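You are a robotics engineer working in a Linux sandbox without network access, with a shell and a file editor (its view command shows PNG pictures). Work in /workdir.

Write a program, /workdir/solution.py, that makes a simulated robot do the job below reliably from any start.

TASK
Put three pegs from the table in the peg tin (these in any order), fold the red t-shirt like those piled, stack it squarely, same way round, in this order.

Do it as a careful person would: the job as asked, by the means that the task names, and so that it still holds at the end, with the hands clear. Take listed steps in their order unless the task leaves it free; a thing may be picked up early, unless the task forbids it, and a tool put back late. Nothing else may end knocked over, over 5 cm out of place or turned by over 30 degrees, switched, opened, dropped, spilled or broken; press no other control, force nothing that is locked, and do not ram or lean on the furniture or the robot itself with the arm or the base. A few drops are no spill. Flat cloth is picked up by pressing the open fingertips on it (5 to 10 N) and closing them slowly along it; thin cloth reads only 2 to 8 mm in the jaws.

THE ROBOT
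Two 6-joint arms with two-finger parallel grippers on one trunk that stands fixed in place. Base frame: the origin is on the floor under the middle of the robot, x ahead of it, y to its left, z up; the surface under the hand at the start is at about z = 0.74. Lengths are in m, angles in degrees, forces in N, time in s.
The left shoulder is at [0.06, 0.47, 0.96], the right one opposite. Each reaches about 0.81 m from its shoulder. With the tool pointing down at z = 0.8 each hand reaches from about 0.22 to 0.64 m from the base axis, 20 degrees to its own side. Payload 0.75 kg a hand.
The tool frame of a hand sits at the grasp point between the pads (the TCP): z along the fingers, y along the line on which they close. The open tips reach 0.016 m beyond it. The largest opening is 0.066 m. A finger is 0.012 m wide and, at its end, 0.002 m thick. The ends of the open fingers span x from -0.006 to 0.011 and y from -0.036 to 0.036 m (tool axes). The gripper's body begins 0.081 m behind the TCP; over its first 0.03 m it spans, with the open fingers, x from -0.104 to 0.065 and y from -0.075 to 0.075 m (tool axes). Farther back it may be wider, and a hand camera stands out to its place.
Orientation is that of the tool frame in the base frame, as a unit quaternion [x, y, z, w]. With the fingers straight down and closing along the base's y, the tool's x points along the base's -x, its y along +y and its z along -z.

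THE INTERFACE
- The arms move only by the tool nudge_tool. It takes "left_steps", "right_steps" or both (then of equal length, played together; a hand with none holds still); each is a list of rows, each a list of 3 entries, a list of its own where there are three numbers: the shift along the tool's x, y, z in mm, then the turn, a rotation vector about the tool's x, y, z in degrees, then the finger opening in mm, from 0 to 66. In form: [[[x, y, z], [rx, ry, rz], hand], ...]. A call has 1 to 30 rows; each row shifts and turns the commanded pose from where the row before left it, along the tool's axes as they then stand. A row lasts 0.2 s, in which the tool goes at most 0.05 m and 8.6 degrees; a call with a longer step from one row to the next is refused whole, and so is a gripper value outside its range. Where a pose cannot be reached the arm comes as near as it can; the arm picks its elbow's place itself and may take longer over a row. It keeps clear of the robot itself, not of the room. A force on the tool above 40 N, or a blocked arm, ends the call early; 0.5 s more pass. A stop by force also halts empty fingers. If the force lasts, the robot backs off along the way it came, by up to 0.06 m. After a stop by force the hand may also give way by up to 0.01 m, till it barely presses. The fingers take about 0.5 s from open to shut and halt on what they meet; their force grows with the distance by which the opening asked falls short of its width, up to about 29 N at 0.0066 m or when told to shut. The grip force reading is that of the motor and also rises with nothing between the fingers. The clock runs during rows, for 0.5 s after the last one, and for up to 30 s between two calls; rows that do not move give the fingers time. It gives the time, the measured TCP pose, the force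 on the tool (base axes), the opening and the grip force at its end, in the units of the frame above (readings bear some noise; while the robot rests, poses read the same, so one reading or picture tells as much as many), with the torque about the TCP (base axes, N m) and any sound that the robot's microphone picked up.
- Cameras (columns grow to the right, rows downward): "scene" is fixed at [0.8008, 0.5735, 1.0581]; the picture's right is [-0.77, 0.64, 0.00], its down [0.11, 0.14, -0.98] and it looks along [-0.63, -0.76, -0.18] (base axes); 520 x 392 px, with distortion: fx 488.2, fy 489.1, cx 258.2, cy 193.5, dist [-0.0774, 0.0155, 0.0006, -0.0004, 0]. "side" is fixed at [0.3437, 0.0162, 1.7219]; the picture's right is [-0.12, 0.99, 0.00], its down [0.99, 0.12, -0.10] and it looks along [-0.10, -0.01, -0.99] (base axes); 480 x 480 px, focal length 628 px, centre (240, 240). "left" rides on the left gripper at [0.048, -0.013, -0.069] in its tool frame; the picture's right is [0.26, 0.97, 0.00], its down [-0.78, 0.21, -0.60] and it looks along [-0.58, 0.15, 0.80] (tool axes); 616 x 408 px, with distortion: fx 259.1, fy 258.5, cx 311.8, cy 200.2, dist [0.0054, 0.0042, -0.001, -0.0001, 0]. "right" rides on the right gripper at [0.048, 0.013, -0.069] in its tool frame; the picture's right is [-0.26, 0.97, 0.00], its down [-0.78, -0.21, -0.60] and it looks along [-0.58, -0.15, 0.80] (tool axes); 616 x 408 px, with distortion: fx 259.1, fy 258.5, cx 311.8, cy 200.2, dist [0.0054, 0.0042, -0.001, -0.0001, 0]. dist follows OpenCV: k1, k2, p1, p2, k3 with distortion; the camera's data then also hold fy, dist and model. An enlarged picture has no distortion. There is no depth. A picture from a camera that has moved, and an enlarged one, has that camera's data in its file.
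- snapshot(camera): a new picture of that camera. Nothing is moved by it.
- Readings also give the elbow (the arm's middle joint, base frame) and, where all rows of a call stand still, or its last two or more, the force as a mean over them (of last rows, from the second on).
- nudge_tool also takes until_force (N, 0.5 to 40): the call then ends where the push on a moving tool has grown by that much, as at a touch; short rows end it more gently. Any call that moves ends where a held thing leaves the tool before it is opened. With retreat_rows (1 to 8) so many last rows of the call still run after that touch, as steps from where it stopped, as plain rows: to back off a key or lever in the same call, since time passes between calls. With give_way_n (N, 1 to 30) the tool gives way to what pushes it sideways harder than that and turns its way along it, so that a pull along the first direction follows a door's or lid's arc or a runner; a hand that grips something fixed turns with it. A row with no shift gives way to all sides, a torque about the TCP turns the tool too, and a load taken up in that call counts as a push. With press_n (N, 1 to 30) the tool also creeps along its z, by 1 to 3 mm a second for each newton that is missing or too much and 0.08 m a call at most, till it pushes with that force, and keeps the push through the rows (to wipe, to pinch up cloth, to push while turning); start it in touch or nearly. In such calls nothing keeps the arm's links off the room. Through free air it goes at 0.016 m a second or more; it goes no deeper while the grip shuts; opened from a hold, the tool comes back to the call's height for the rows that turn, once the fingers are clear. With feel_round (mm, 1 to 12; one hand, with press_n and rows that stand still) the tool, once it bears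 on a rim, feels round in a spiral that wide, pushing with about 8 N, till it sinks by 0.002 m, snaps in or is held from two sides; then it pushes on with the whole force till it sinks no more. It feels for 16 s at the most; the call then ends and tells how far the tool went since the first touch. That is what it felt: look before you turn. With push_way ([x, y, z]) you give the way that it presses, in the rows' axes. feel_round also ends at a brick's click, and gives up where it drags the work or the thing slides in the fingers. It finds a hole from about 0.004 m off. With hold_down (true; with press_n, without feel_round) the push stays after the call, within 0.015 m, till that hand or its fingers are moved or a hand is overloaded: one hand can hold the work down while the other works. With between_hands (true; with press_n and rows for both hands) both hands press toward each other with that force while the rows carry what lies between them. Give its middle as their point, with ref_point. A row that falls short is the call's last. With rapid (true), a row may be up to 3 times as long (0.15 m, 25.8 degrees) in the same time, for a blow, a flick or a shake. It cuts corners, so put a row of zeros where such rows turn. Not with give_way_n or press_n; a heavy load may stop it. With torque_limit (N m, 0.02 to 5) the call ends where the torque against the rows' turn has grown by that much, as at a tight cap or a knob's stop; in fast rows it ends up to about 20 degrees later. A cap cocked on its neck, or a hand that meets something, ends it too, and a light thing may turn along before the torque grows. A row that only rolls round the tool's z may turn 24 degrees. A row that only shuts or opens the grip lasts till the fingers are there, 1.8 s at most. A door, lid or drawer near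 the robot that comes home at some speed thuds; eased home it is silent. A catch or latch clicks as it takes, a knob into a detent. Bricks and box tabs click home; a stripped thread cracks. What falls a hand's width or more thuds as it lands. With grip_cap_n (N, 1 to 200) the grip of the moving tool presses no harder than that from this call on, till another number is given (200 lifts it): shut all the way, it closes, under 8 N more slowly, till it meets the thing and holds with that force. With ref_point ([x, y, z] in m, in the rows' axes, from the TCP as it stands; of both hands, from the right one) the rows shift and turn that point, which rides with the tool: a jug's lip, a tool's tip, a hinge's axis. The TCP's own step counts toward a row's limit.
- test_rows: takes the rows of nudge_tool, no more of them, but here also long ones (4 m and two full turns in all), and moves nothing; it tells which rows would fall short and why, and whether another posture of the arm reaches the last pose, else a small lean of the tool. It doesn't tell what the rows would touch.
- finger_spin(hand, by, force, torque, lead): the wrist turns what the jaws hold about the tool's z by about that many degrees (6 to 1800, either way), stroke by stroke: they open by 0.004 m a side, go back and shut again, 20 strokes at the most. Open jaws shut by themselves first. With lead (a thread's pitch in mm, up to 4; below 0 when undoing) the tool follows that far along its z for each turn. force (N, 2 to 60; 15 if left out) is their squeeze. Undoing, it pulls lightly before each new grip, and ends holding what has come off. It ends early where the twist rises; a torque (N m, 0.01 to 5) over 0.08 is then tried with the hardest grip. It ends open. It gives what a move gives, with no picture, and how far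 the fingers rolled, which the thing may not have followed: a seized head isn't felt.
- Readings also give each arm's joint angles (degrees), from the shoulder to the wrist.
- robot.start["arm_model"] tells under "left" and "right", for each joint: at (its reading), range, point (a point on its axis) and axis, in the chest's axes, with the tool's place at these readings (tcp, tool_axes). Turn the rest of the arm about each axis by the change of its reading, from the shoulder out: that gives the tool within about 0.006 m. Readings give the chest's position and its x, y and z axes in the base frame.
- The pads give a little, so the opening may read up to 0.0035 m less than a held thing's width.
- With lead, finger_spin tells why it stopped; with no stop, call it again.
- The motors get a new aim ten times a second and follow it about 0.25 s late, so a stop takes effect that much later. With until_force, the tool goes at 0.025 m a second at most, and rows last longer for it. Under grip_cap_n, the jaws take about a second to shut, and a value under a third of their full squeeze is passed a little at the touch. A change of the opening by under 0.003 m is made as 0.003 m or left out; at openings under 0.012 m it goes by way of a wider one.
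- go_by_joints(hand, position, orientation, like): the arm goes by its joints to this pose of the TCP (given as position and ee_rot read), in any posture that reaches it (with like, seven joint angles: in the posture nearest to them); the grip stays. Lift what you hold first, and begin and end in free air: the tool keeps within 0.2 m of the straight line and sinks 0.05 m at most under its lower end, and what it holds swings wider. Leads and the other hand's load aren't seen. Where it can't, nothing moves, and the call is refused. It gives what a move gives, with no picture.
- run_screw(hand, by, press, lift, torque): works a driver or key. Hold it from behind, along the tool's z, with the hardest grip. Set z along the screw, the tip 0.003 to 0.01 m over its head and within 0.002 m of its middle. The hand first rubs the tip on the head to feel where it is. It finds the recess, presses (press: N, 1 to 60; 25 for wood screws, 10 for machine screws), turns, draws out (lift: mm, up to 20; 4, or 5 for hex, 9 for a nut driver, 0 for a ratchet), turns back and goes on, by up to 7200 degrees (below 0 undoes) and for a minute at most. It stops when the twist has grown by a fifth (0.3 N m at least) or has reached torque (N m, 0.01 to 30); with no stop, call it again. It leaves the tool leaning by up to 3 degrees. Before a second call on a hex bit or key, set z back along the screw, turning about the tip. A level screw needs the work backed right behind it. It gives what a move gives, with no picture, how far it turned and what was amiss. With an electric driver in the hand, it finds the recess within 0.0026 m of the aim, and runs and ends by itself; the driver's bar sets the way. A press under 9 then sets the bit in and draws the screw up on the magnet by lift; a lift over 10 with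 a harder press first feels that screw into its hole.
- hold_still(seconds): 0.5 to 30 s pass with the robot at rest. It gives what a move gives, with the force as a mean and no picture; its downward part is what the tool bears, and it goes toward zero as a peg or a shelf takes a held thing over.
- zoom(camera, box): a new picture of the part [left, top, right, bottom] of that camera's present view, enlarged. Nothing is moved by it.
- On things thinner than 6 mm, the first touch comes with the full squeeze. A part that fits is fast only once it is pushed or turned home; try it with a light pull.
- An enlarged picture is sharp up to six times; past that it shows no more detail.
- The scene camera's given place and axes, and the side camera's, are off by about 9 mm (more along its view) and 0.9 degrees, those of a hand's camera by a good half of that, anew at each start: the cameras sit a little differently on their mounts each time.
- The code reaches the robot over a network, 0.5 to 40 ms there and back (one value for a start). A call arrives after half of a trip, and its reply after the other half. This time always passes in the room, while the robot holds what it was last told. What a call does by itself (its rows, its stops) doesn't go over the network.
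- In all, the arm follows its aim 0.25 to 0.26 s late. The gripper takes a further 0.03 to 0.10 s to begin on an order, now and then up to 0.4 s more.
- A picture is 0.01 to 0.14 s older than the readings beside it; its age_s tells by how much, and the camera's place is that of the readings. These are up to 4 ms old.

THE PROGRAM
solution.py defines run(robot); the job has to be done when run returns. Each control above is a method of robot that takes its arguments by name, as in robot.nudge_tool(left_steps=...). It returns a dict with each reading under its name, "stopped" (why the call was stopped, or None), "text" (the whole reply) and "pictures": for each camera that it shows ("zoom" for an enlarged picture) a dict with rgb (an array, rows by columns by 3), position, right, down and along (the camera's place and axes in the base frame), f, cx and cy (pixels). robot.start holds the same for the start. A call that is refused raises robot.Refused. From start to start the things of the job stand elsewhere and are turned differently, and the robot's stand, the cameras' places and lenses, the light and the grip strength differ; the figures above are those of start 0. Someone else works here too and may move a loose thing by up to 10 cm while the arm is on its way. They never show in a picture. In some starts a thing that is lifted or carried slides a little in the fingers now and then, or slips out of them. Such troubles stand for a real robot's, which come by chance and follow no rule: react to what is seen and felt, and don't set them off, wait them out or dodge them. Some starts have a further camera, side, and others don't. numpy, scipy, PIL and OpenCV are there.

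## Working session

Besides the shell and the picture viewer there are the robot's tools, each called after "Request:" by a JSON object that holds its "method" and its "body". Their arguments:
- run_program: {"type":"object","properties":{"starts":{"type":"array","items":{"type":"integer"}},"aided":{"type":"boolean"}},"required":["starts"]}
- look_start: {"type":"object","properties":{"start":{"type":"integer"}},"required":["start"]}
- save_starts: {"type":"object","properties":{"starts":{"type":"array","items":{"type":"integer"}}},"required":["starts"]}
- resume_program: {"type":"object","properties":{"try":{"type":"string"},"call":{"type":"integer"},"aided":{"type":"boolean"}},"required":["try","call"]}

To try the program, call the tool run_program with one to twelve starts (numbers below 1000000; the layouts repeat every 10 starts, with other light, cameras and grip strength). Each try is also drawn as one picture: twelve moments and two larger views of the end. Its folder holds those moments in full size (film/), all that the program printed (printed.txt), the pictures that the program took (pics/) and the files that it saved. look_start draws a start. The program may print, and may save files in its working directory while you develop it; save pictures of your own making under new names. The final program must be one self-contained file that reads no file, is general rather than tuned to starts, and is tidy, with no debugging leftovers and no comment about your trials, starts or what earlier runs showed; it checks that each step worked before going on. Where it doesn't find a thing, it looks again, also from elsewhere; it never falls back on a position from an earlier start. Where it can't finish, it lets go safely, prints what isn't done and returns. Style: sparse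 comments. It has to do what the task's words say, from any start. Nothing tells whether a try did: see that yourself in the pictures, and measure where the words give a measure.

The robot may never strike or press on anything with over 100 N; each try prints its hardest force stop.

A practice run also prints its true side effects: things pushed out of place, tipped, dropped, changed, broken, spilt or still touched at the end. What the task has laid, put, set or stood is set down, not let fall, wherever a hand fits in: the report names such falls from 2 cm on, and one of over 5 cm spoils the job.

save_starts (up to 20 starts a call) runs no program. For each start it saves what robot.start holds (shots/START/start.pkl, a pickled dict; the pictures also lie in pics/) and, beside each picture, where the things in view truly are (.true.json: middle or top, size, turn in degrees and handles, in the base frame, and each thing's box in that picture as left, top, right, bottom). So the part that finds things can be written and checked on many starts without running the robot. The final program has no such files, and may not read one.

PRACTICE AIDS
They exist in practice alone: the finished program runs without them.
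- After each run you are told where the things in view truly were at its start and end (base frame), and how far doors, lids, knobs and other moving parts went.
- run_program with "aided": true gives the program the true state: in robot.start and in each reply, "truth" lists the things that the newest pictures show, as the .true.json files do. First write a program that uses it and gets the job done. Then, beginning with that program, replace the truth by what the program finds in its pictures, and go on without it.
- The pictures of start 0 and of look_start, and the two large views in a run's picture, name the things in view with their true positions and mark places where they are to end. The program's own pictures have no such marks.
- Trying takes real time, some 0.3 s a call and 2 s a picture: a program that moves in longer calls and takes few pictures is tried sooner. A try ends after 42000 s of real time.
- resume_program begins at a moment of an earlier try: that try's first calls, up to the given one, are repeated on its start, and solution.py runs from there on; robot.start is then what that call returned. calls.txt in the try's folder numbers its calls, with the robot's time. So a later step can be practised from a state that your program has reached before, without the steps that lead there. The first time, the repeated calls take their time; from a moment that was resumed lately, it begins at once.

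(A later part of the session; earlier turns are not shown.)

```bash
cd /workdir && wc -l src/* dev/* && cat src/a_core.py
```

```text
   280 src/a_core.py
   342 src/b_vision.py
   382 src/c_pegs.py
   374 src/d_shirt.py
    63 dev/base0.py
    83 dev/base1.py
     3 dev/build.sh
    13 dev/exp10.py
    68 dev/exp11.py
    10 dev/exp8.py
    55 dev/exp9.py
   107 dev/fake.py
     1 dev/ids.py
    37 dev/load.py
     9 dev/rate.py
    14 dev/sheet.py
    18 dev/show.py
    46 dev/spy.py
    13 dev/stages.py
   111 dev/vis0.py
  2029 total
"""Puts the pegs in the tin, then folds the red t-shirt and stacks it on the pile.

A pose is [x, y, z, yaw, lean_x, lean_y] of the point between the fingertips. With yaw 0 the
fingers close along y; the lean (degrees) is the way they point off the vertical.
A place is [x, y, angle] of a thing on the table.
"""
import cv2
import numpy as np
from scipy import ndimage
from scipy.optimize import minimize
from scipy.spatial.distance import cdist
from scipy.spatial.transform import Rotation

HANDS = ("left", "right")
SIDE = {"left": 1, "right": -1}
TABLE = 0.74
TIP = np.array([0.002, 0.0, 0.016])
DOWN = np.diag([-1.0, 1.0, -1.0])
UP = np.array([0.0, 0.0, 1.0, 0.0, 0.0, 0.0])
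OPEN = 66.0
BASE_EDGE = 0.245


class GiveUp(Exception):
    pass


def norm(v):
    return np.linalg.norm(v, axis=-1)


def unit(v):
    return v / norm(v)


def way(degrees):
    return np.stack([np.cos(np.radians(degrees)), np.sin(np.radians(degrees))], -1)


def bearing(v):
    return np.degrees(np.arctan2(v[..., 1], v[..., 0]))


def wrap(angle, about=0.0, period=360.0):
    return (angle - about + period / 2) % period - period / 2 + about


def spin(vector):
    return cv2.Rodrigues(np.asarray(vector, float))[0]


def to_table(place, points):
    c, s = way(place[2])
    return np.asarray(points, float) @ [[c, s], [-s, c]] + place[:2]


def to_thing(place, points):
    c, s = way(place[2])
    return (np.asarray(points, float) - place[:2]) @ [[c, -s], [s, c]]


def pose(xy, z, yaw, lean=0.0, toward=None):
    return np.r_[xy[0], xy[1], z, yaw, lean * way(yaw if toward is None else toward)]


def raised(p, z):
    return np.r_[p[:2], z, p[3:]]


def frame(p):
    """The TCP and the tool's axes for a pose."""
    axes = spin(np.radians([p[5], -p[4], 0])) @ spin([0, 0, np.radians(p[3])]) @ DOWN
    return p[:3] - axes @ TIP, axes


def base_lean(p):
    """How far ahead a hand may lean at that pose before its body meets the robot's base."""
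    room = p[0] - BASE_EDGE - 0.025 * abs(way(p[3])[1]) + max(p[2] - 0.86, 0)
    return np.degrees(np.arcsin(np.clip(room / 0.1, -0.6, 1)))


def hand_gap(first, second):
    """The gap between the bodies of two hands at these poses."""
    rail = np.mgrid[-0.03:0.03:3j, -0.075:0.075:7j, -0.14:-0.08:3j].reshape(3, -1)
    cameras = np.mgrid[-0.104:0.065:8j, -0.025:0.025:3j, -0.14:-0.08:3j].reshape(3, -1)
    return cdist(*(tcp + np.c_[rail, cameras].T @ axes.T for tcp, axes in (frame(first), frame(second)))).min()


# ---------------------------------------------------------------- arms

class Arm:
    """An arm's geometry, with the offsets of its six joints and of its camera's mount."""

    def __init__(self, name, start):
        model = start["arm_model"][name]
        points = np.array(model["point"])
        self.shoulder = points[1] + start["chest position"]
        self.upper = norm(points[3] - points[1])
        self.fore = norm(points[5] - points[3])
        self.hand = norm(model["tcp"] - points[5])
        self.offsets = np.zeros(12)

    def heading(self, xy):
        return bearing(np.asarray(xy)[..., :2] - self.shoulder[:2])

    def radius(self, xy):
        return norm(np.asarray(xy)[..., :2] - self.shoulder[:2])

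    def joints(self, tcp, axes):
        """A point on each joint's axis, and the axes."""
        wrist = tcp - self.hand * axes[:, 2]
        reach = wrist - self.shoulder
        across = unit(np.cross([0, 0, 1], reach))
        cosine = (self.upper ** 2 + reach @ reach - self.fore ** 2) / (2 * self.upper * norm(reach))
        elbow = self.shoulder + self.upper * spin(-across * np.arccos(min(cosine, 1))) @ unit(reach)
        fore = unit(wrist - elbow)
        bend = np.cross(fore, axes[:, 2])
        bend = unit(bend * np.sign(bend @ across) + 0.02 * across)
        return (np.array([self.shoulder, self.shoulder, elbow, wrist, wrist, wrist]),
                np.array([[0, 0, 1], across, across, fore, bend, axes[:, 2]]))

    def bend(self, tcp, axes, sign=1):
        """The turn and shift that take the hand from as read to as it is (or back, with -1)."""
        turn, shift = np.eye(3), np.zeros(3)
        for point, axis, angle in zip(*self.joints(tcp, axes), sign * self.offsets):
            step = spin(axis * angle)
            turn, shift = turn @ step, turn @ (point - step @ point) + shift
        return turn, shift

    def command(self, p):
        tcp, axes = frame(p)
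        turn, shift = self.bend(tcp, axes, -1)
        return turn @ tcp + shift, turn @ axes

    def true_pose(self, tcp, axes):
        turn, shift = self.bend(tcp, axes)
        tcp, axes = turn @ tcp + shift, turn @ axes
        lean = np.degrees(np.arccos(min(-axes[2, 2], 1))) * way(bearing(axes[:, 2]))
        upright = spin(np.radians([-lean[1], lean[0], 0])) @ axes
        yaw = wrap(bearing(-upright[:, 0]), self.heading(tcp - self.hand * axes[:, 2]))
        return np.r_[tcp + axes @ TIP, yaw, lean]

    def reaches(self, p, margin=0.008):
        tcp, axes = self.command(p)
        (_, _, elbow, wrist, _, _), (_, _, _, fore, bend, along) = self.joints(tcp, axes)
        return (norm(wrist - self.shoulder) < self.upper + self.fore - 0.002 - margin
                and elbow[2] - self.shoulder[2] > self.upper * np.cos(np.radians(79))
                and fore @ along > np.cos(np.radians(122))
                and bend @ axes[:, 1] > np.cos(np.radians(166))
                and abs(p[3] - self.heading(wrist)) < 170)

    def leaning(self, xy, z, yaw, least=0, most=46, toward=None):
        """The most upright pose there that is in reach, or None."""
        poses = (pose(xy, z, yaw, lean, toward) for lean in range(int(least), most, 2))
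        return next((p for p in poses if self.reaches(p - 0.012 * UP, 0.014)), None)

    def eased(self, p):
        """The pose, leant as far as is needed to reach it and to keep the hand off the robot's base."""
        p = np.r_[p[:4], min(p[4], base_lean(p)), p[5]]
        leant = (p + np.r_[0, 0, 0, 0, lean * way(self.heading(p))] for lean in range(0, 90, 2))
        return next((q for q in leant if self.reaches(q)), p)

    def stance(self, wish, slack=0):
        """The pose in reach that is most like the one wished for, with the fingertips nearly level."""
        turn, ahead, aside = np.mgrid[-slack:slack + 1:10, -48:49:3, -30:31:3].reshape(3, -1)
        yaw = wish[3] + turn
        lean = ahead[:, None] * way(yaw) + aside[:, None] * way(yaw + 90)
        poses = np.c_[np.tile(wish[:3], (len(yaw), 1)), yaw, lean]
        wrists = wish[:2] - 0.2 * np.radians(lean)
        for k in np.argsort(0.4 * abs(turn) + norm(lean - wish[4:]) + 1.5 * abs(aside), kind="stable"):
            if (self.radius(wrists[k]) < self.upper + self.fore + 0.01 and lean[k, 0] <= base_lean(poses[k])
                    and self.reaches(poses[k] - 0.01 * UP, 0.012)):
                return poses[k]
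        return self.eased(wish)


def leg(poses=None, grip=None, speed=0.22, rows=1):
    """A part of a move: the poses and openings to end with, by hand."""
    return poses or {}, grip or {}, speed, rows


class Body:
    """Moves the hands between true poses and takes their pictures."""

    def __init__(self, robot):
        self.robot = robot
        self.now = robot.start
        self.arm = {h: Arm(h, robot.start) for h in HANDS}
        self.sent = {h: self.reading(h) for h in HANDS}
        self.grip = {h: OPEN for h in HANDS}

    def reading(self, hand):
        return (np.array(self.now[hand + "_position"]),
                Rotation.from_quat(self.now[hand + "_ee_rot"]).as_matrix())

    def at(self, hand):
        return self.arm[hand].true_pose(*self.reading(hand))

    def aim(self, hand):
        return self.arm[hand].true_pose(*self.sent[hand])

    def width(self, hand):
        return self.now[hand + "_gripper_width"]

    def lag(self, hand):
        """What must be added to a pose to make up for the joints' friction, going on as last moved."""
        return np.r_[np.clip((self.aim(hand) - self.at(hand))[:3], -0.025, 0.025), 0, 0, 0]

    def plan(self, legs, stride=1):
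        """For each hand that moves, its rows, each with the command that it ends at."""
        hands = [h for h in HANDS if any(h in poses or h in grip for poses, grip, _, _ in legs)]
        aim = {h: self.aim(h) for h in hands}
        sent, opening = dict(self.sent), dict(self.grip)
        plan = {h: [] for h in hands}
        for poses, grip, speed, count in legs:
            goal = {h: self.arm[h].eased(poses[h]) if h in poses else aim[h] for h in hands}
            for h in hands:
                change = goal[h] - aim[h]
                count = max(count, norm(change[:3]) / (0.2 * speed * stride))
                count = max(count, norm(change[3:]) / (7.8 * stride))
            count = int(np.ceil(count))
            for h in hands:
                widths = np.linspace(opening[h], grip.get(h, opening[h]), count + 1)
                for p, width in zip(np.linspace(aim[h], goal[h], count + 1)[1:], widths[1:]):
                    (was, axes), (tcp, new) = sent[h], self.arm[h].command(p)
                    shift = 1000 * (tcp - was) @ axes
                    turn = np.degrees(Rotation.from_matrix(axes.T @ new).as_rotvec())
                    if stride == 1:
                        shift *= min(1, 49.5 / (norm(shift) + 1e-9))
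                        turn *= min(1, 8.5 / (norm(turn) + 1e-9))
                    sent[h] = was + axes @ shift / 1000, axes @ spin(np.radians(turn))
                    plan[h].append(([shift.tolist(), turn.tolist(), float(width)], sent[h]))
                aim[h], opening[h] = goal[h], widths[-1]
        return plan

    def can(self, *legs):
        rows = {h + "_steps": [row for row, _ in rows][:30] for h, rows in self.plan(legs, 4).items()}
        try:
            return "fall short" not in self.robot.test_rows(**rows)["text"]
        except self.robot.Refused:
            return False

    def move(self, *legs, **options):
        """Plays the legs; False if the move was stopped or fell short."""
        plan = self.plan(legs)
        for first in range(0, len(next(iter(plan.values()))), 30):
            part = {h: rows[first:first + 30] for h, rows in plan.items()}
            try:
                self.now = self.robot.nudge_tool(
                    **{h + "_steps": [row for row, _ in rows] for h, rows in part.items()}, **options)
            except self.robot.Refused:
                return False
            arrived = not self.now["stopped"] and "out of reach" not in self.now["text"]
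            for h, rows in part.items():
                (_, _, self.grip[h]), self.sent[h] = rows[-1]
                (tcp, axes), (aim, wanted) = self.reading(h), self.sent[h]
                arrived &= norm(tcp - aim) < 0.06 and np.trace(axes.T @ wanted) > 2.97
            if not arrived:
                for h in part:
                    self.sent[h] = self.reading(h)
                    if self.width(h) > 0.025:
                        self.grip[h] = min(1000 * self.width(h), OPEN)
                return False
        return True

    def travel(self, poses, grip=None, height=TABLE + 0.1):
        """Goes to the poses, keeping the fingertips above that height on the way."""
        legs = []
        if any(self.aim(h)[2] < height - 0.01 for h in poses):
            legs.append(leg({h: raised(self.aim(h), max(height, self.aim(h)[2])) for h in poses}))
        legs.append(leg({h: raised(p, max(height, p[2])) for h, p in poses.items()}, grip))
        if any(p[2] < height for p in poses.values()):
            legs.append(leg(poses))
        return self.move(*legs)

    def look(self, hands=HANDS):
        return [View(self.robot.snapshot(camera=h)["pictures"][h], self.arm[h], self.reading(h))
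                for h in hands]
```

```bash
cd /workdir && cat src/d_shirt.py
```

```text
# ---------------------------------------------------------------- the shirt

# Half the outline of a shirt that lies flat: along it from the collar's tips, and across.
HALF_SHIRT = np.array([(-0.007, 0), (0, 0.055), (-0.018, 0.07), (-0.043, 0.15), (-0.095, 0.245),
                       (-0.183, 0.197), (-0.17, 0.153), (-0.4, 0.153)])
SHIRT = np.r_[HALF_SHIRT[:0:-1] * [1, -1], HALF_SHIRT]
HEM, FLANK = HALF_SHIRT[-1]
COLLAR_X = 0.235


def shirt_depth(points):
    """How far inside the flat shirt's outline the points lie; below 0 outside."""
    place = np.array([0.7, 0.0, 0.0])
    shape = filled(to_table(place, SHIRT))
    return sample(distance_to(~shape) - distance_to(shape), to_table(place, points))


SHIRT_POINTS = lattice(0.48, 0.56, 0.004) + [HEM / 2, 0]
SHIRT_DEPTH = shirt_depth(SHIRT_POINTS)


class Cloth:
    """The red shirt's outline, from above."""

    def __init__(self, views, area, z, level):
        red, count = share(views, "red", z)
        self.mask = ndimage.binary_fill_holes(largest(grow(grow((red > level) & area, 1), -1)))
        self.points = SPOTS[self.mask]
        self.evidence = blur((2.0 * self.mask - 1) * (count > 0), 1.5)
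        self.face_up = (share(views, "yellow", z)[0][grow(self.mask, -4)] > 0.5).sum() > 40

    def tip(self, direction, among=slice(None)):
        points = self.points[among]
        reach = points @ unit(direction)
        return points[reach > reach.max() - 0.003].mean(0)

    def corners(self):
        """The corners of the largest triangle in the outline."""
        hull = cv2.convexHull(np.float32(self.points))[:, 0].astype(float)
        a, b = hull[:, None, None] - hull, hull[None, :, None] - hull
        area = a[..., 0] * b[..., 1] - a[..., 1] * b[..., 0]
        return hull[list(np.unravel_index(area.argmax(), area.shape))]

    def find(self, angles=range(-180, 180, 10)):
        """The place of the flat shirt that best covers the outline."""
        weights = np.where(SHIRT_DEPTH > 0, 1.0, -1.0 * (SHIRT_DEPTH > -0.025))
        weights *= np.where(abs(SHIRT_POINTS[:, 1]) > FLANK + 0.025, 0.5, 1)
        middle = [HEM / 2, 0]
        near = norm(SPOTS - self.points.mean(0)) < 0.08
        place, _ = search(self.evidence, SHIRT_POINTS - middle, weights, angles, near, 4)
        return np.r_[to_table(place, np.negative(middle)), place[2]]

    def fit(self, place, part):
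        """The place near this one at which that part of the shirt's outline fits best."""
        part = part & (abs(SHIRT_DEPTH) < 0.02)
        middle = SHIRT_POINTS[part].mean(0)
        fitted, _ = refine(self.evidence, SHIRT_POINTS[part] - middle, np.sign(SHIRT_DEPTH[part]),
                           np.r_[to_table(place, middle), place[2]])
        return np.r_[to_table(fitted, -middle), fitted[2]]

    def cover(self, place, part):
        return np.mean(sample(self.evidence, to_table(place, SHIRT_POINTS[part & (SHIRT_DEPTH > 0.005)])) >= 0)


def dip(p, opening):
    """How far the lowest corner of the fingertips lies under the pose."""
    across, along, _ = frame(p)[1][2]
    return (0.0085 * abs(across) + opening / 2 * abs(along)) * UP


def shifted(p, xy, up=0.0):
    return p + np.r_[xy[0], xy[1], up, 0, 0, 0]


class Folder:
    """Spreads, folds and stacks the shirt."""

    def __init__(self, room):
        self.room, self.body = room, room.body
        self.middle = min(0.02, SPOTS[room.table, 1].max() - 0.25)
        self.length, self.width = room.pile.length + 0.007, room.pile.width + 0.006
        self.place = None

    def area(self):
        half = np.array([(0.2, 0.26), (0.66, 0.26), (0.74, 0.18)])
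        return filled(np.r_[half, half[::-1] * [1, -1]] + [0, self.middle])

    def see(self, z=TABLE + 0.004, level=0.55):
        views = []
        for x, height, lean in ((0.27, 1.07, -8), (0.4, 1.04, -8)):
            views += self.room.look_from({h: pose((x, self.middle + 0.14 * SIDE[h]), height, 0, lean) for h in HANDS})
        return Cloth(views, self.room.table, z, level)

    def see_heap(self):
        room, views = self.room, []
        middle = self.see().points.mean(0)
        for turn in (0, -50):
            views += room.look_from({"left": pose(middle + 0.02 * way(turn), TABLE + 0.29, turn - 20, -20),
                "right": pose((middle[0] + 0.002 * turn, middle[1] - 0.32), TABLE + 0.28, 80 + turn / 3, 0)})
        return Cloth(views, room.table, TABLE + 0.006, 0.85)

    # ------------------------------------------------------------ taking hold and letting go

    def holds(self, hands=HANDS):
        return all(0.0008 < self.body.width(h) < 0.03 for h in hands)

    def stances(self, wishes, slack=0):
        """Poses like those wished for that are in reach and keep the hands apart."""
        middle = np.mean([p[:2] for p in wishes.values()], 0) + 1e-6
        for apart in range(0, 48, 6):
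            poses = {h: self.body.arm[h].stance(p + np.r_[0, 0, 0, 0, apart * unit(middle - p[:2])], slack)
                     for h, p in wishes.items()}
            if len(poses) < 2 or hand_gap(*poses.values()) > 0.035:
                break
        return poses

    def take(self, edges, bite, opening, slack=0, yaws=None, hover=0.035):
        """Pinches up the edges, each a point and the way into the cloth; gives the poses held in, or None."""
        body = self.body
        yaws = yaws or {h: wrap(bearing(inward) + 90, body.arm[h].heading(edge), 180)
                        for h, (edge, inward) in edges.items()}
        poses = self.stances({h: pose(edge + (bite - opening / 2) * inward, TABLE, yaws[h])
                              for h, (edge, inward) in edges.items()}, slack)
        starts, held = {}, {}
        for h, (edge, inward) in edges.items():
            closing = way(poses[h][3] + 90) * (way(poses[h][3] + 90) @ inward) * opening / 2
            starts[h] = np.r_[edge + bite * inward - closing, poses[h][2:]] + dip(poses[h], opening)
            held[h] = np.r_[edge + bite * inward - (1 - V.get('creep', 0.8)) * closing, poses[h][2:]] + dip(poses[h], 0)
        if not body.travel({h: p + hover * UP for h, p in starts.items()},
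                           dict.fromkeys(edges, 1000 * opening), TABLE + hover + 0.07):
            return None
        lag = {h: body.lag(h) for h in edges}
        press = {h: lag[h] - 0.0047 * (body.arm[h].radius(p) / 0.37) ** 1.3 * UP for h, p in starts.items()}
        body.move(leg({h: p + lag[h] + 0.01 * UP for h, p in starts.items()}, speed=0.12),
                  leg({h: p + press[h] for h, p in starts.items()}, speed=0.045))
        close(edges, 'down')
        for _ in range(2):
            if body.move(leg({h: p + press[h] for h, p in held.items()}, dict.fromkeys(edges, 0), rows=4),
                         leg({h: p + press[h] + 0.004 * UP for h, p in held.items()}, rows=2)):
                break
        close(edges, 'shut')
        if self.holds(edges):
            return held
        self.let_go(dict.fromkeys(edges, (0, 0)))
        return None

    def let_go(self, onward, opening=22):
        """Opens the hands and draws them on and up, so that what they held falls flat."""
        body = self.body
        here = {h: body.aim(h) for h in onward}
        for _ in range(2):
            if body.move(leg({h: p + 0.004 * UP for h, p in here.items()}, dict.fromkeys(onward, opening), rows=2),
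                         leg({h: shifted(p, onward[h], 0.014) for h, p in here.items()}, speed=0.07, rows=2),
                         leg({h: shifted(p, onward[h], 0.085) for h, p in here.items()})):
                break
        close(onward, 'free')

    def put_down(self, poses, onward):
        body = self.body
        body.move(leg({h: p + dip(p, 0) + body.lag(h) for h, p in poses.items()}, speed=0.08))
        close(poses, 'land')
        held = self.holds(poses)
        self.let_go(onward)
        return held

    # ------------------------------------------------------------ spreading

    def line(self, place, span, z, yaws, least=0):
        """Poses for both hands, that far apart across the place."""
        spots = {h: to_table(place, [0, SIDE[h] * span / 2]) for h in HANDS}
        return {h: self.body.arm[h].leaning(xy, z, yaws[h], least, 90, self.body.arm[h].heading(xy))
                for h, xy in spots.items()}

    def swap(self, cloth):
        """Lays the heap's two near corners one behind the other, where each hand reaches both."""
        body = self.body
        corners = cloth.corners()
        corners = corners[np.argsort(corners[:, 0])[:2]]
        corners = dict(zip(HANDS, corners[np.argsort(-corners[:, 1])]))
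        edges = {h: (p, unit(cloth.points.mean(0) - p)) for h, p in corners.items()}
        held = self.take(edges, 0.025, 0.045, 60, {h: body.arm[h].heading(p) for h, p in corners.items()}, 0.06)
        if held is None:
            return None
        spots = {"left": np.array([0.275, -0.01]), "right": np.array([0.5, -0.01])}
        ends = self.stances({h: pose(spots[h], TABLE + 0.008, {"left": -20, "right": 50}[h]) for h in HANDS})
        back, lift = V['back'], V['lift']
        body.move(leg({h: p + 0.07 * UP for h, p in held.items()}, speed=0.15),
                  leg({h: shifted(p, (0, -back), lift) for h, p in ends.items()}),
                  leg({h: shifted(p, (0, -back), 0.05) for h, p in ends.items()}, speed=0.15),
                  leg({h: p + 0.012 * UP for h, p in ends.items()}, speed=0.12))
        self.put_down(ends, dict.fromkeys(HANDS, (0, 0)))
        return spots

    def take_swapped(self, cloth, spots):
        edges = {}
        for h, was, outward in (("left", "right", way(-55)), ("right", "left", way(-125))):
            edges[h] = cloth.tip(outward, norm(cloth.points - spots[was]) < 0.08), -outward
        say('SWAPPED', edges)
        held = self.take(edges, 0.022, 0.036, 40, {"left": -115, "right": -35})
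        if held:
            self.body.move(leg({h: p + 0.07 * UP for h, p in held.items()}, speed=0.15),
                           leg(self.line(np.array([0.4, self.middle, -45]), 0.24, 0.98, {"left": -65, "right": 0})))
        return held

    def lay(self, length, span, end, sign, drag, yaws):
        """Hangs the shirt from the hands and lays it out toward that x, away from the robot if sign is 1."""
        def at(x, height):
            return self.line(np.array([x, self.middle, 0]), span, TABLE + height, yaws)

        def on_slope(height):
            return at(end - sign * (height - 0.025 + (drag + 0.025) * min(1, (height - 0.025) / 0.15)), height)

        body, start = self.body, end - sign * (length + drag)
        here = np.mean([body.aim(h)[:3] for h in HANDS], 0)
        lifted = here[0] + np.clip(start - here[0], -0.22, 0.22)
        body.move(leg(at((here[0] + lifted) / 2, max(0.2, here[2] - TABLE + 0.05))), leg(at(lifted, length + 0.06)),
                  leg(at(start, length + 0.06)), leg(at(start, length + 0.03), rows=3))
        mark('hung')
        body.move(*[leg(on_slope(height)) for height in (length - 0.03, 0.175, 0.1, 0.05, 0.025)])
        return self.put_down(at(end, 0.008), {h: (0.022 * sign, 0.008 * SIDE[h]) for h in HANDS})

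    def locate(self, cloth, angle):
        """The shirt's place, from the middle of its collar and of its hem."""
        u, v = SHIRT_POINTS.T
        rough = cloth.find(range(angle - 40, angle + 41, 10))
        collar = cloth.fit(rough, (u > -0.07) & (abs(v) < 0.13))
        hem = cloth.fit(rough, u < -0.24)
        self.place = place = np.r_[collar[:2], wrap(bearing(collar[:2] - to_table(hem, [HEM, 0])), angle)]
        say('LOCATE', rough, collar, hem, place, 'len', norm(collar[:2] - to_table(hem, [HEM, 0])), 'band', cloth.cover(place, abs(v) < 0.1), 'all', cloth.cover(place, v < 1), cloth.face_up)

    def side_of(self, hand):
        """The sign of that hand's side across the shirt."""
        return SIDE[hand] * np.sign(way(self.place[2])[0])

    def spread_by_shoulders(self, cloth):
        u, v = to_thing(self.place, cloth.points).T
        edges, at = {}, V['shoulder']
        for h in HANDS:
            side = self.side_of(h)
            among = abs(v - side * at) < 0.006
            edges[h] = to_table(self.place, [u[among].max(), side * at]), -way(self.place[2] + 20 * side)
        held = self.take(edges, 0.016, 0.03, 40)
        if held is None:
            return False
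        span = norm((held["left"] - held["right"])[:2]) + 0.003
        self.body.move(leg({h: p + 0.05 * UP for h, p in held.items()}, speed=0.15))
        yaws = {h: -SIDE[h] * 70 for h in HANDS}
        return self.lay(0.35, span, COLLAR_X + 0.048, -1, 0.05, yaws)

    def spread_by_hem(self, cloth):
        edges = {}
        for h in HANDS:
            outward = way(self.place[2] + 135 * self.side_of(h))
            edges[h] = cloth.tip(outward, to_thing(self.place, cloth.points)[:, 0] < -0.28), -outward
        held = self.take(edges, 0.02, 0.032, 20)
        if held is None:
            return False
        self.body.move(leg({h: p + 0.05 * UP for h, p in held.items()}, speed=0.15))
        return self.lay(0.39, 0.284, COLLAR_X + 0.388, 1, V['hemdrag'], {h: -SIDE[h] * 45 for h in HANDS})

    # ------------------------------------------------------------ folding

    def fold(self, edges, crease, normal, height, bite, opening, slack=0, yaws=None):
        """Takes the edges and lays them over the crease, a point on it and the way across it."""
        body = self.body
        held = self.take(edges, bite, opening, slack) or self.take(edges, bite + 0.01, opening + 0.012, slack)
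        if held is None:
            return False
        half = {h: (crease - p[:2]) @ normal for h, p in held.items()}
        ends = self.stances({h: pose(p[:2] + 2 * half[h] * normal, TABLE + height, yaws[h] if yaws else p[3])
                             for h, p in held.items()})

        def at(t, trail):
            rise = {h: min((1 - abs(2 * t - 1)) * half[h] + 0.014, V['apex'] * half[h] + 0.004) + V['over'] * (0.3 < t < 0.7) for h in held}
            return leg({h: raised(p + t * (ends[h] - p), max(TABLE + rise[h], ends[h][2] * (t > 0.5)) + trail + dip(ends[h], 0)[2])
                        for h, p in held.items()}, speed=0.15, rows=2)

        body.move(at(0.02, 0.016), at(0.2, 0.016), at(0.42, 0.016))
        close(edges, 'apex')
        body.move(at(0.6, 0.008), at(0.8, 0), at(1, 0.008))
        return self.put_down(ends, dict.fromkeys(edges, V['sweep'] * normal))

    def fold_side(self, cloth, hand, part):
        """Folds in what lies farthest out on that hand's side; False if little does."""
        side, half = self.side_of(hand), self.width / 2 + 0.004
        along, out = way(self.place[2]), side * way(self.place[2] + 90)
        u, v = to_thing(self.place, cloth.points).T
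        if part == "sleeve":
            edge, height = cloth.tip(out + 0.2 * along, u > -0.23), 0.016
        elif part == "hem":
            edge, height = cloth.tip(out, abs(u - u[side * v > half + 0.02].min(initial=0) - V['up']) < 0.004 + (side * v < 0)), 0.014
        else:
            edge, height = cloth.tip(out), 0.018
        flap = (edge - self.place[:2]) @ out - half
        say('SIDE', hand, part, to_thing(self.place, edge), flap)
        if flap < 0.025:
            return False
        bite = min(V['bite'], flap / 2)
        self.fold({hand: (edge, -out)}, self.place[:2] + half * out, -out, height, bite, V['opening'], 10)
        return True

    def ends(self, cloth, sign, inset):
        """Two points on the collar's (1) or the other (-1) end of the outline, with the way in."""
        u, v = to_thing(self.place, cloth.points).T
        end = (sign * u > (sign * u).max() - 0.075) & (sign * u < (sign * u).max() - 0.03)
        edges = {}
        for h in HANDS:
            side = self.side_of(h)
            at = side * (np.percentile(side * v[end], 99) - inset)
            edges[h] = (to_table(self.place, [sign * (sign * u[abs(v - at) < 0.008]).max(), at]),
                        -sign * way(self.place[2]))
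        return edges

    def fold_hem(self, cloth):
        u, _ = to_thing(self.place, cloth.points).T
        crease = to_table(self.place, [u.max() - self.length - 0.006, 0])
        say('HEM', u.min(), u.max())
        return self.fold(self.ends(cloth, -1, 0.018), crease, way(self.place[2]), 0.026, 0.025, 0.04, 50,
                         {h: -SIDE[h] * 90 for h in HANDS})

    # ------------------------------------------------------------ stacking

    def over_pile(self, held, u, height, least=26):
        pile = self.room.pile
        span = norm((held["left"] - held["right"])[:2]) + 0.002
        place = np.r_[to_table(pile.place, [u, 0]), pile.place[2]]
        poses = self.line(place, span, pile.z + height, dict.fromkeys(HANDS, pile.place[2] - 90), least)
        poses["right"][4:] = 12 * way(pile.place[2] + 90)
        return poses

    def stack(self, cloth):
        body, pile = self.body, self.room.pile
        u, _ = to_thing(self.place, cloth.points).T
        edges, bite = self.ends(cloth, -1, 0.02), V['foldbite']
        length = u.max() - np.mean([to_thing(self.place, p)[0] for p, _ in edges.values()])
        say('PACKET', length, edges)
        held = self.take(edges, bite, bite + 0.02, 0, dict.fromkeys(HANDS, self.place[2] - 270), 0.05)
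        if held is None:
            return False
        hang, end, drag = length - bite, bite - length / 2, V['drag']
        along = way(self.place[2])
        body.move(*[leg({h: shifted(p, ahead * along, up) for h, p in held.items()}, speed=0.15)
                    for ahead, up in ((0.01, 0.05), (0.08, 0.16), (0.1, hang + 0.085))],
                  leg(self.over_pile(held, end + hang + drag, hang + 0.045), speed=0.18),
                  leg(self.over_pile(held, end + hang + drag, hang + 0.02), rows=2))
        mark('hanging', 1)
        body.move(*[leg(self.over_pile(held, end + t * (hang + drag), t * hang + up), speed=0.15)
                    for t, up in ((0.9, 0), (0.5, 0), (0.2, 0.008), (0, 0.03))])
        return self.put_down(self.over_pile(held, end, 0.018), dict.fromkeys(HANDS, -0.025 * way(pile.place[2])))

    def stack_strip(self, cloth):
        body, pile = self.body, self.room.pile
        u, _ = to_thing(self.place, cloth.points).T
        held = self.take(self.ends(cloth, 1, 0.018), 0.026, 0.04, 20, dict.fromkeys(HANDS, self.place[2] - 270), 0.04)
        if held is None:
            return False
        grip = np.mean([to_thing(self.place, p[:2])[0] for p in held.values()])
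        hang, drag = grip - u.min(), V['drag']
        near, end = -self.length / 2, self.length / 2 - (u.max() - grip)
        chest = end - near
        hem = near + hang - chest - 0.016
        say('STRIP', hang, chest, hem)
        along = way(self.place[2])
        body.move(*[leg({h: shifted(p, -ahead * along, up) for h, p in held.items()}, speed=0.2)
                    for ahead, up in ((0.02, 0.05), (0.16, 0.24), (0.2, hang + 0.085))],
                  leg(self.over_pile(held, hem + drag, hang + 0.045), speed=0.18),
                  leg(self.over_pile(held, hem + drag, hang + 0.02), rows=2))
        mark('hanging', 1)
        body.move(leg(self.over_pile(held, hem + drag - 0.03, hang - 0.03), speed=0.15),
                  leg(self.over_pile(held, near - 0.008, chest + 0.016), speed=0.15))
        mark('turn', 1)
        body.move(*[leg(self.over_pile(held, end - t * chest, t * chest + up), speed=0.15)
                    for t, up in ((0.8, 0.02), (0.2, 0.024), (0, 0.042))])
        return self.put_down(self.over_pile(held, end, 0.028), dict.fromkeys(HANDS, 0.025 * way(pile.place[2])))
```

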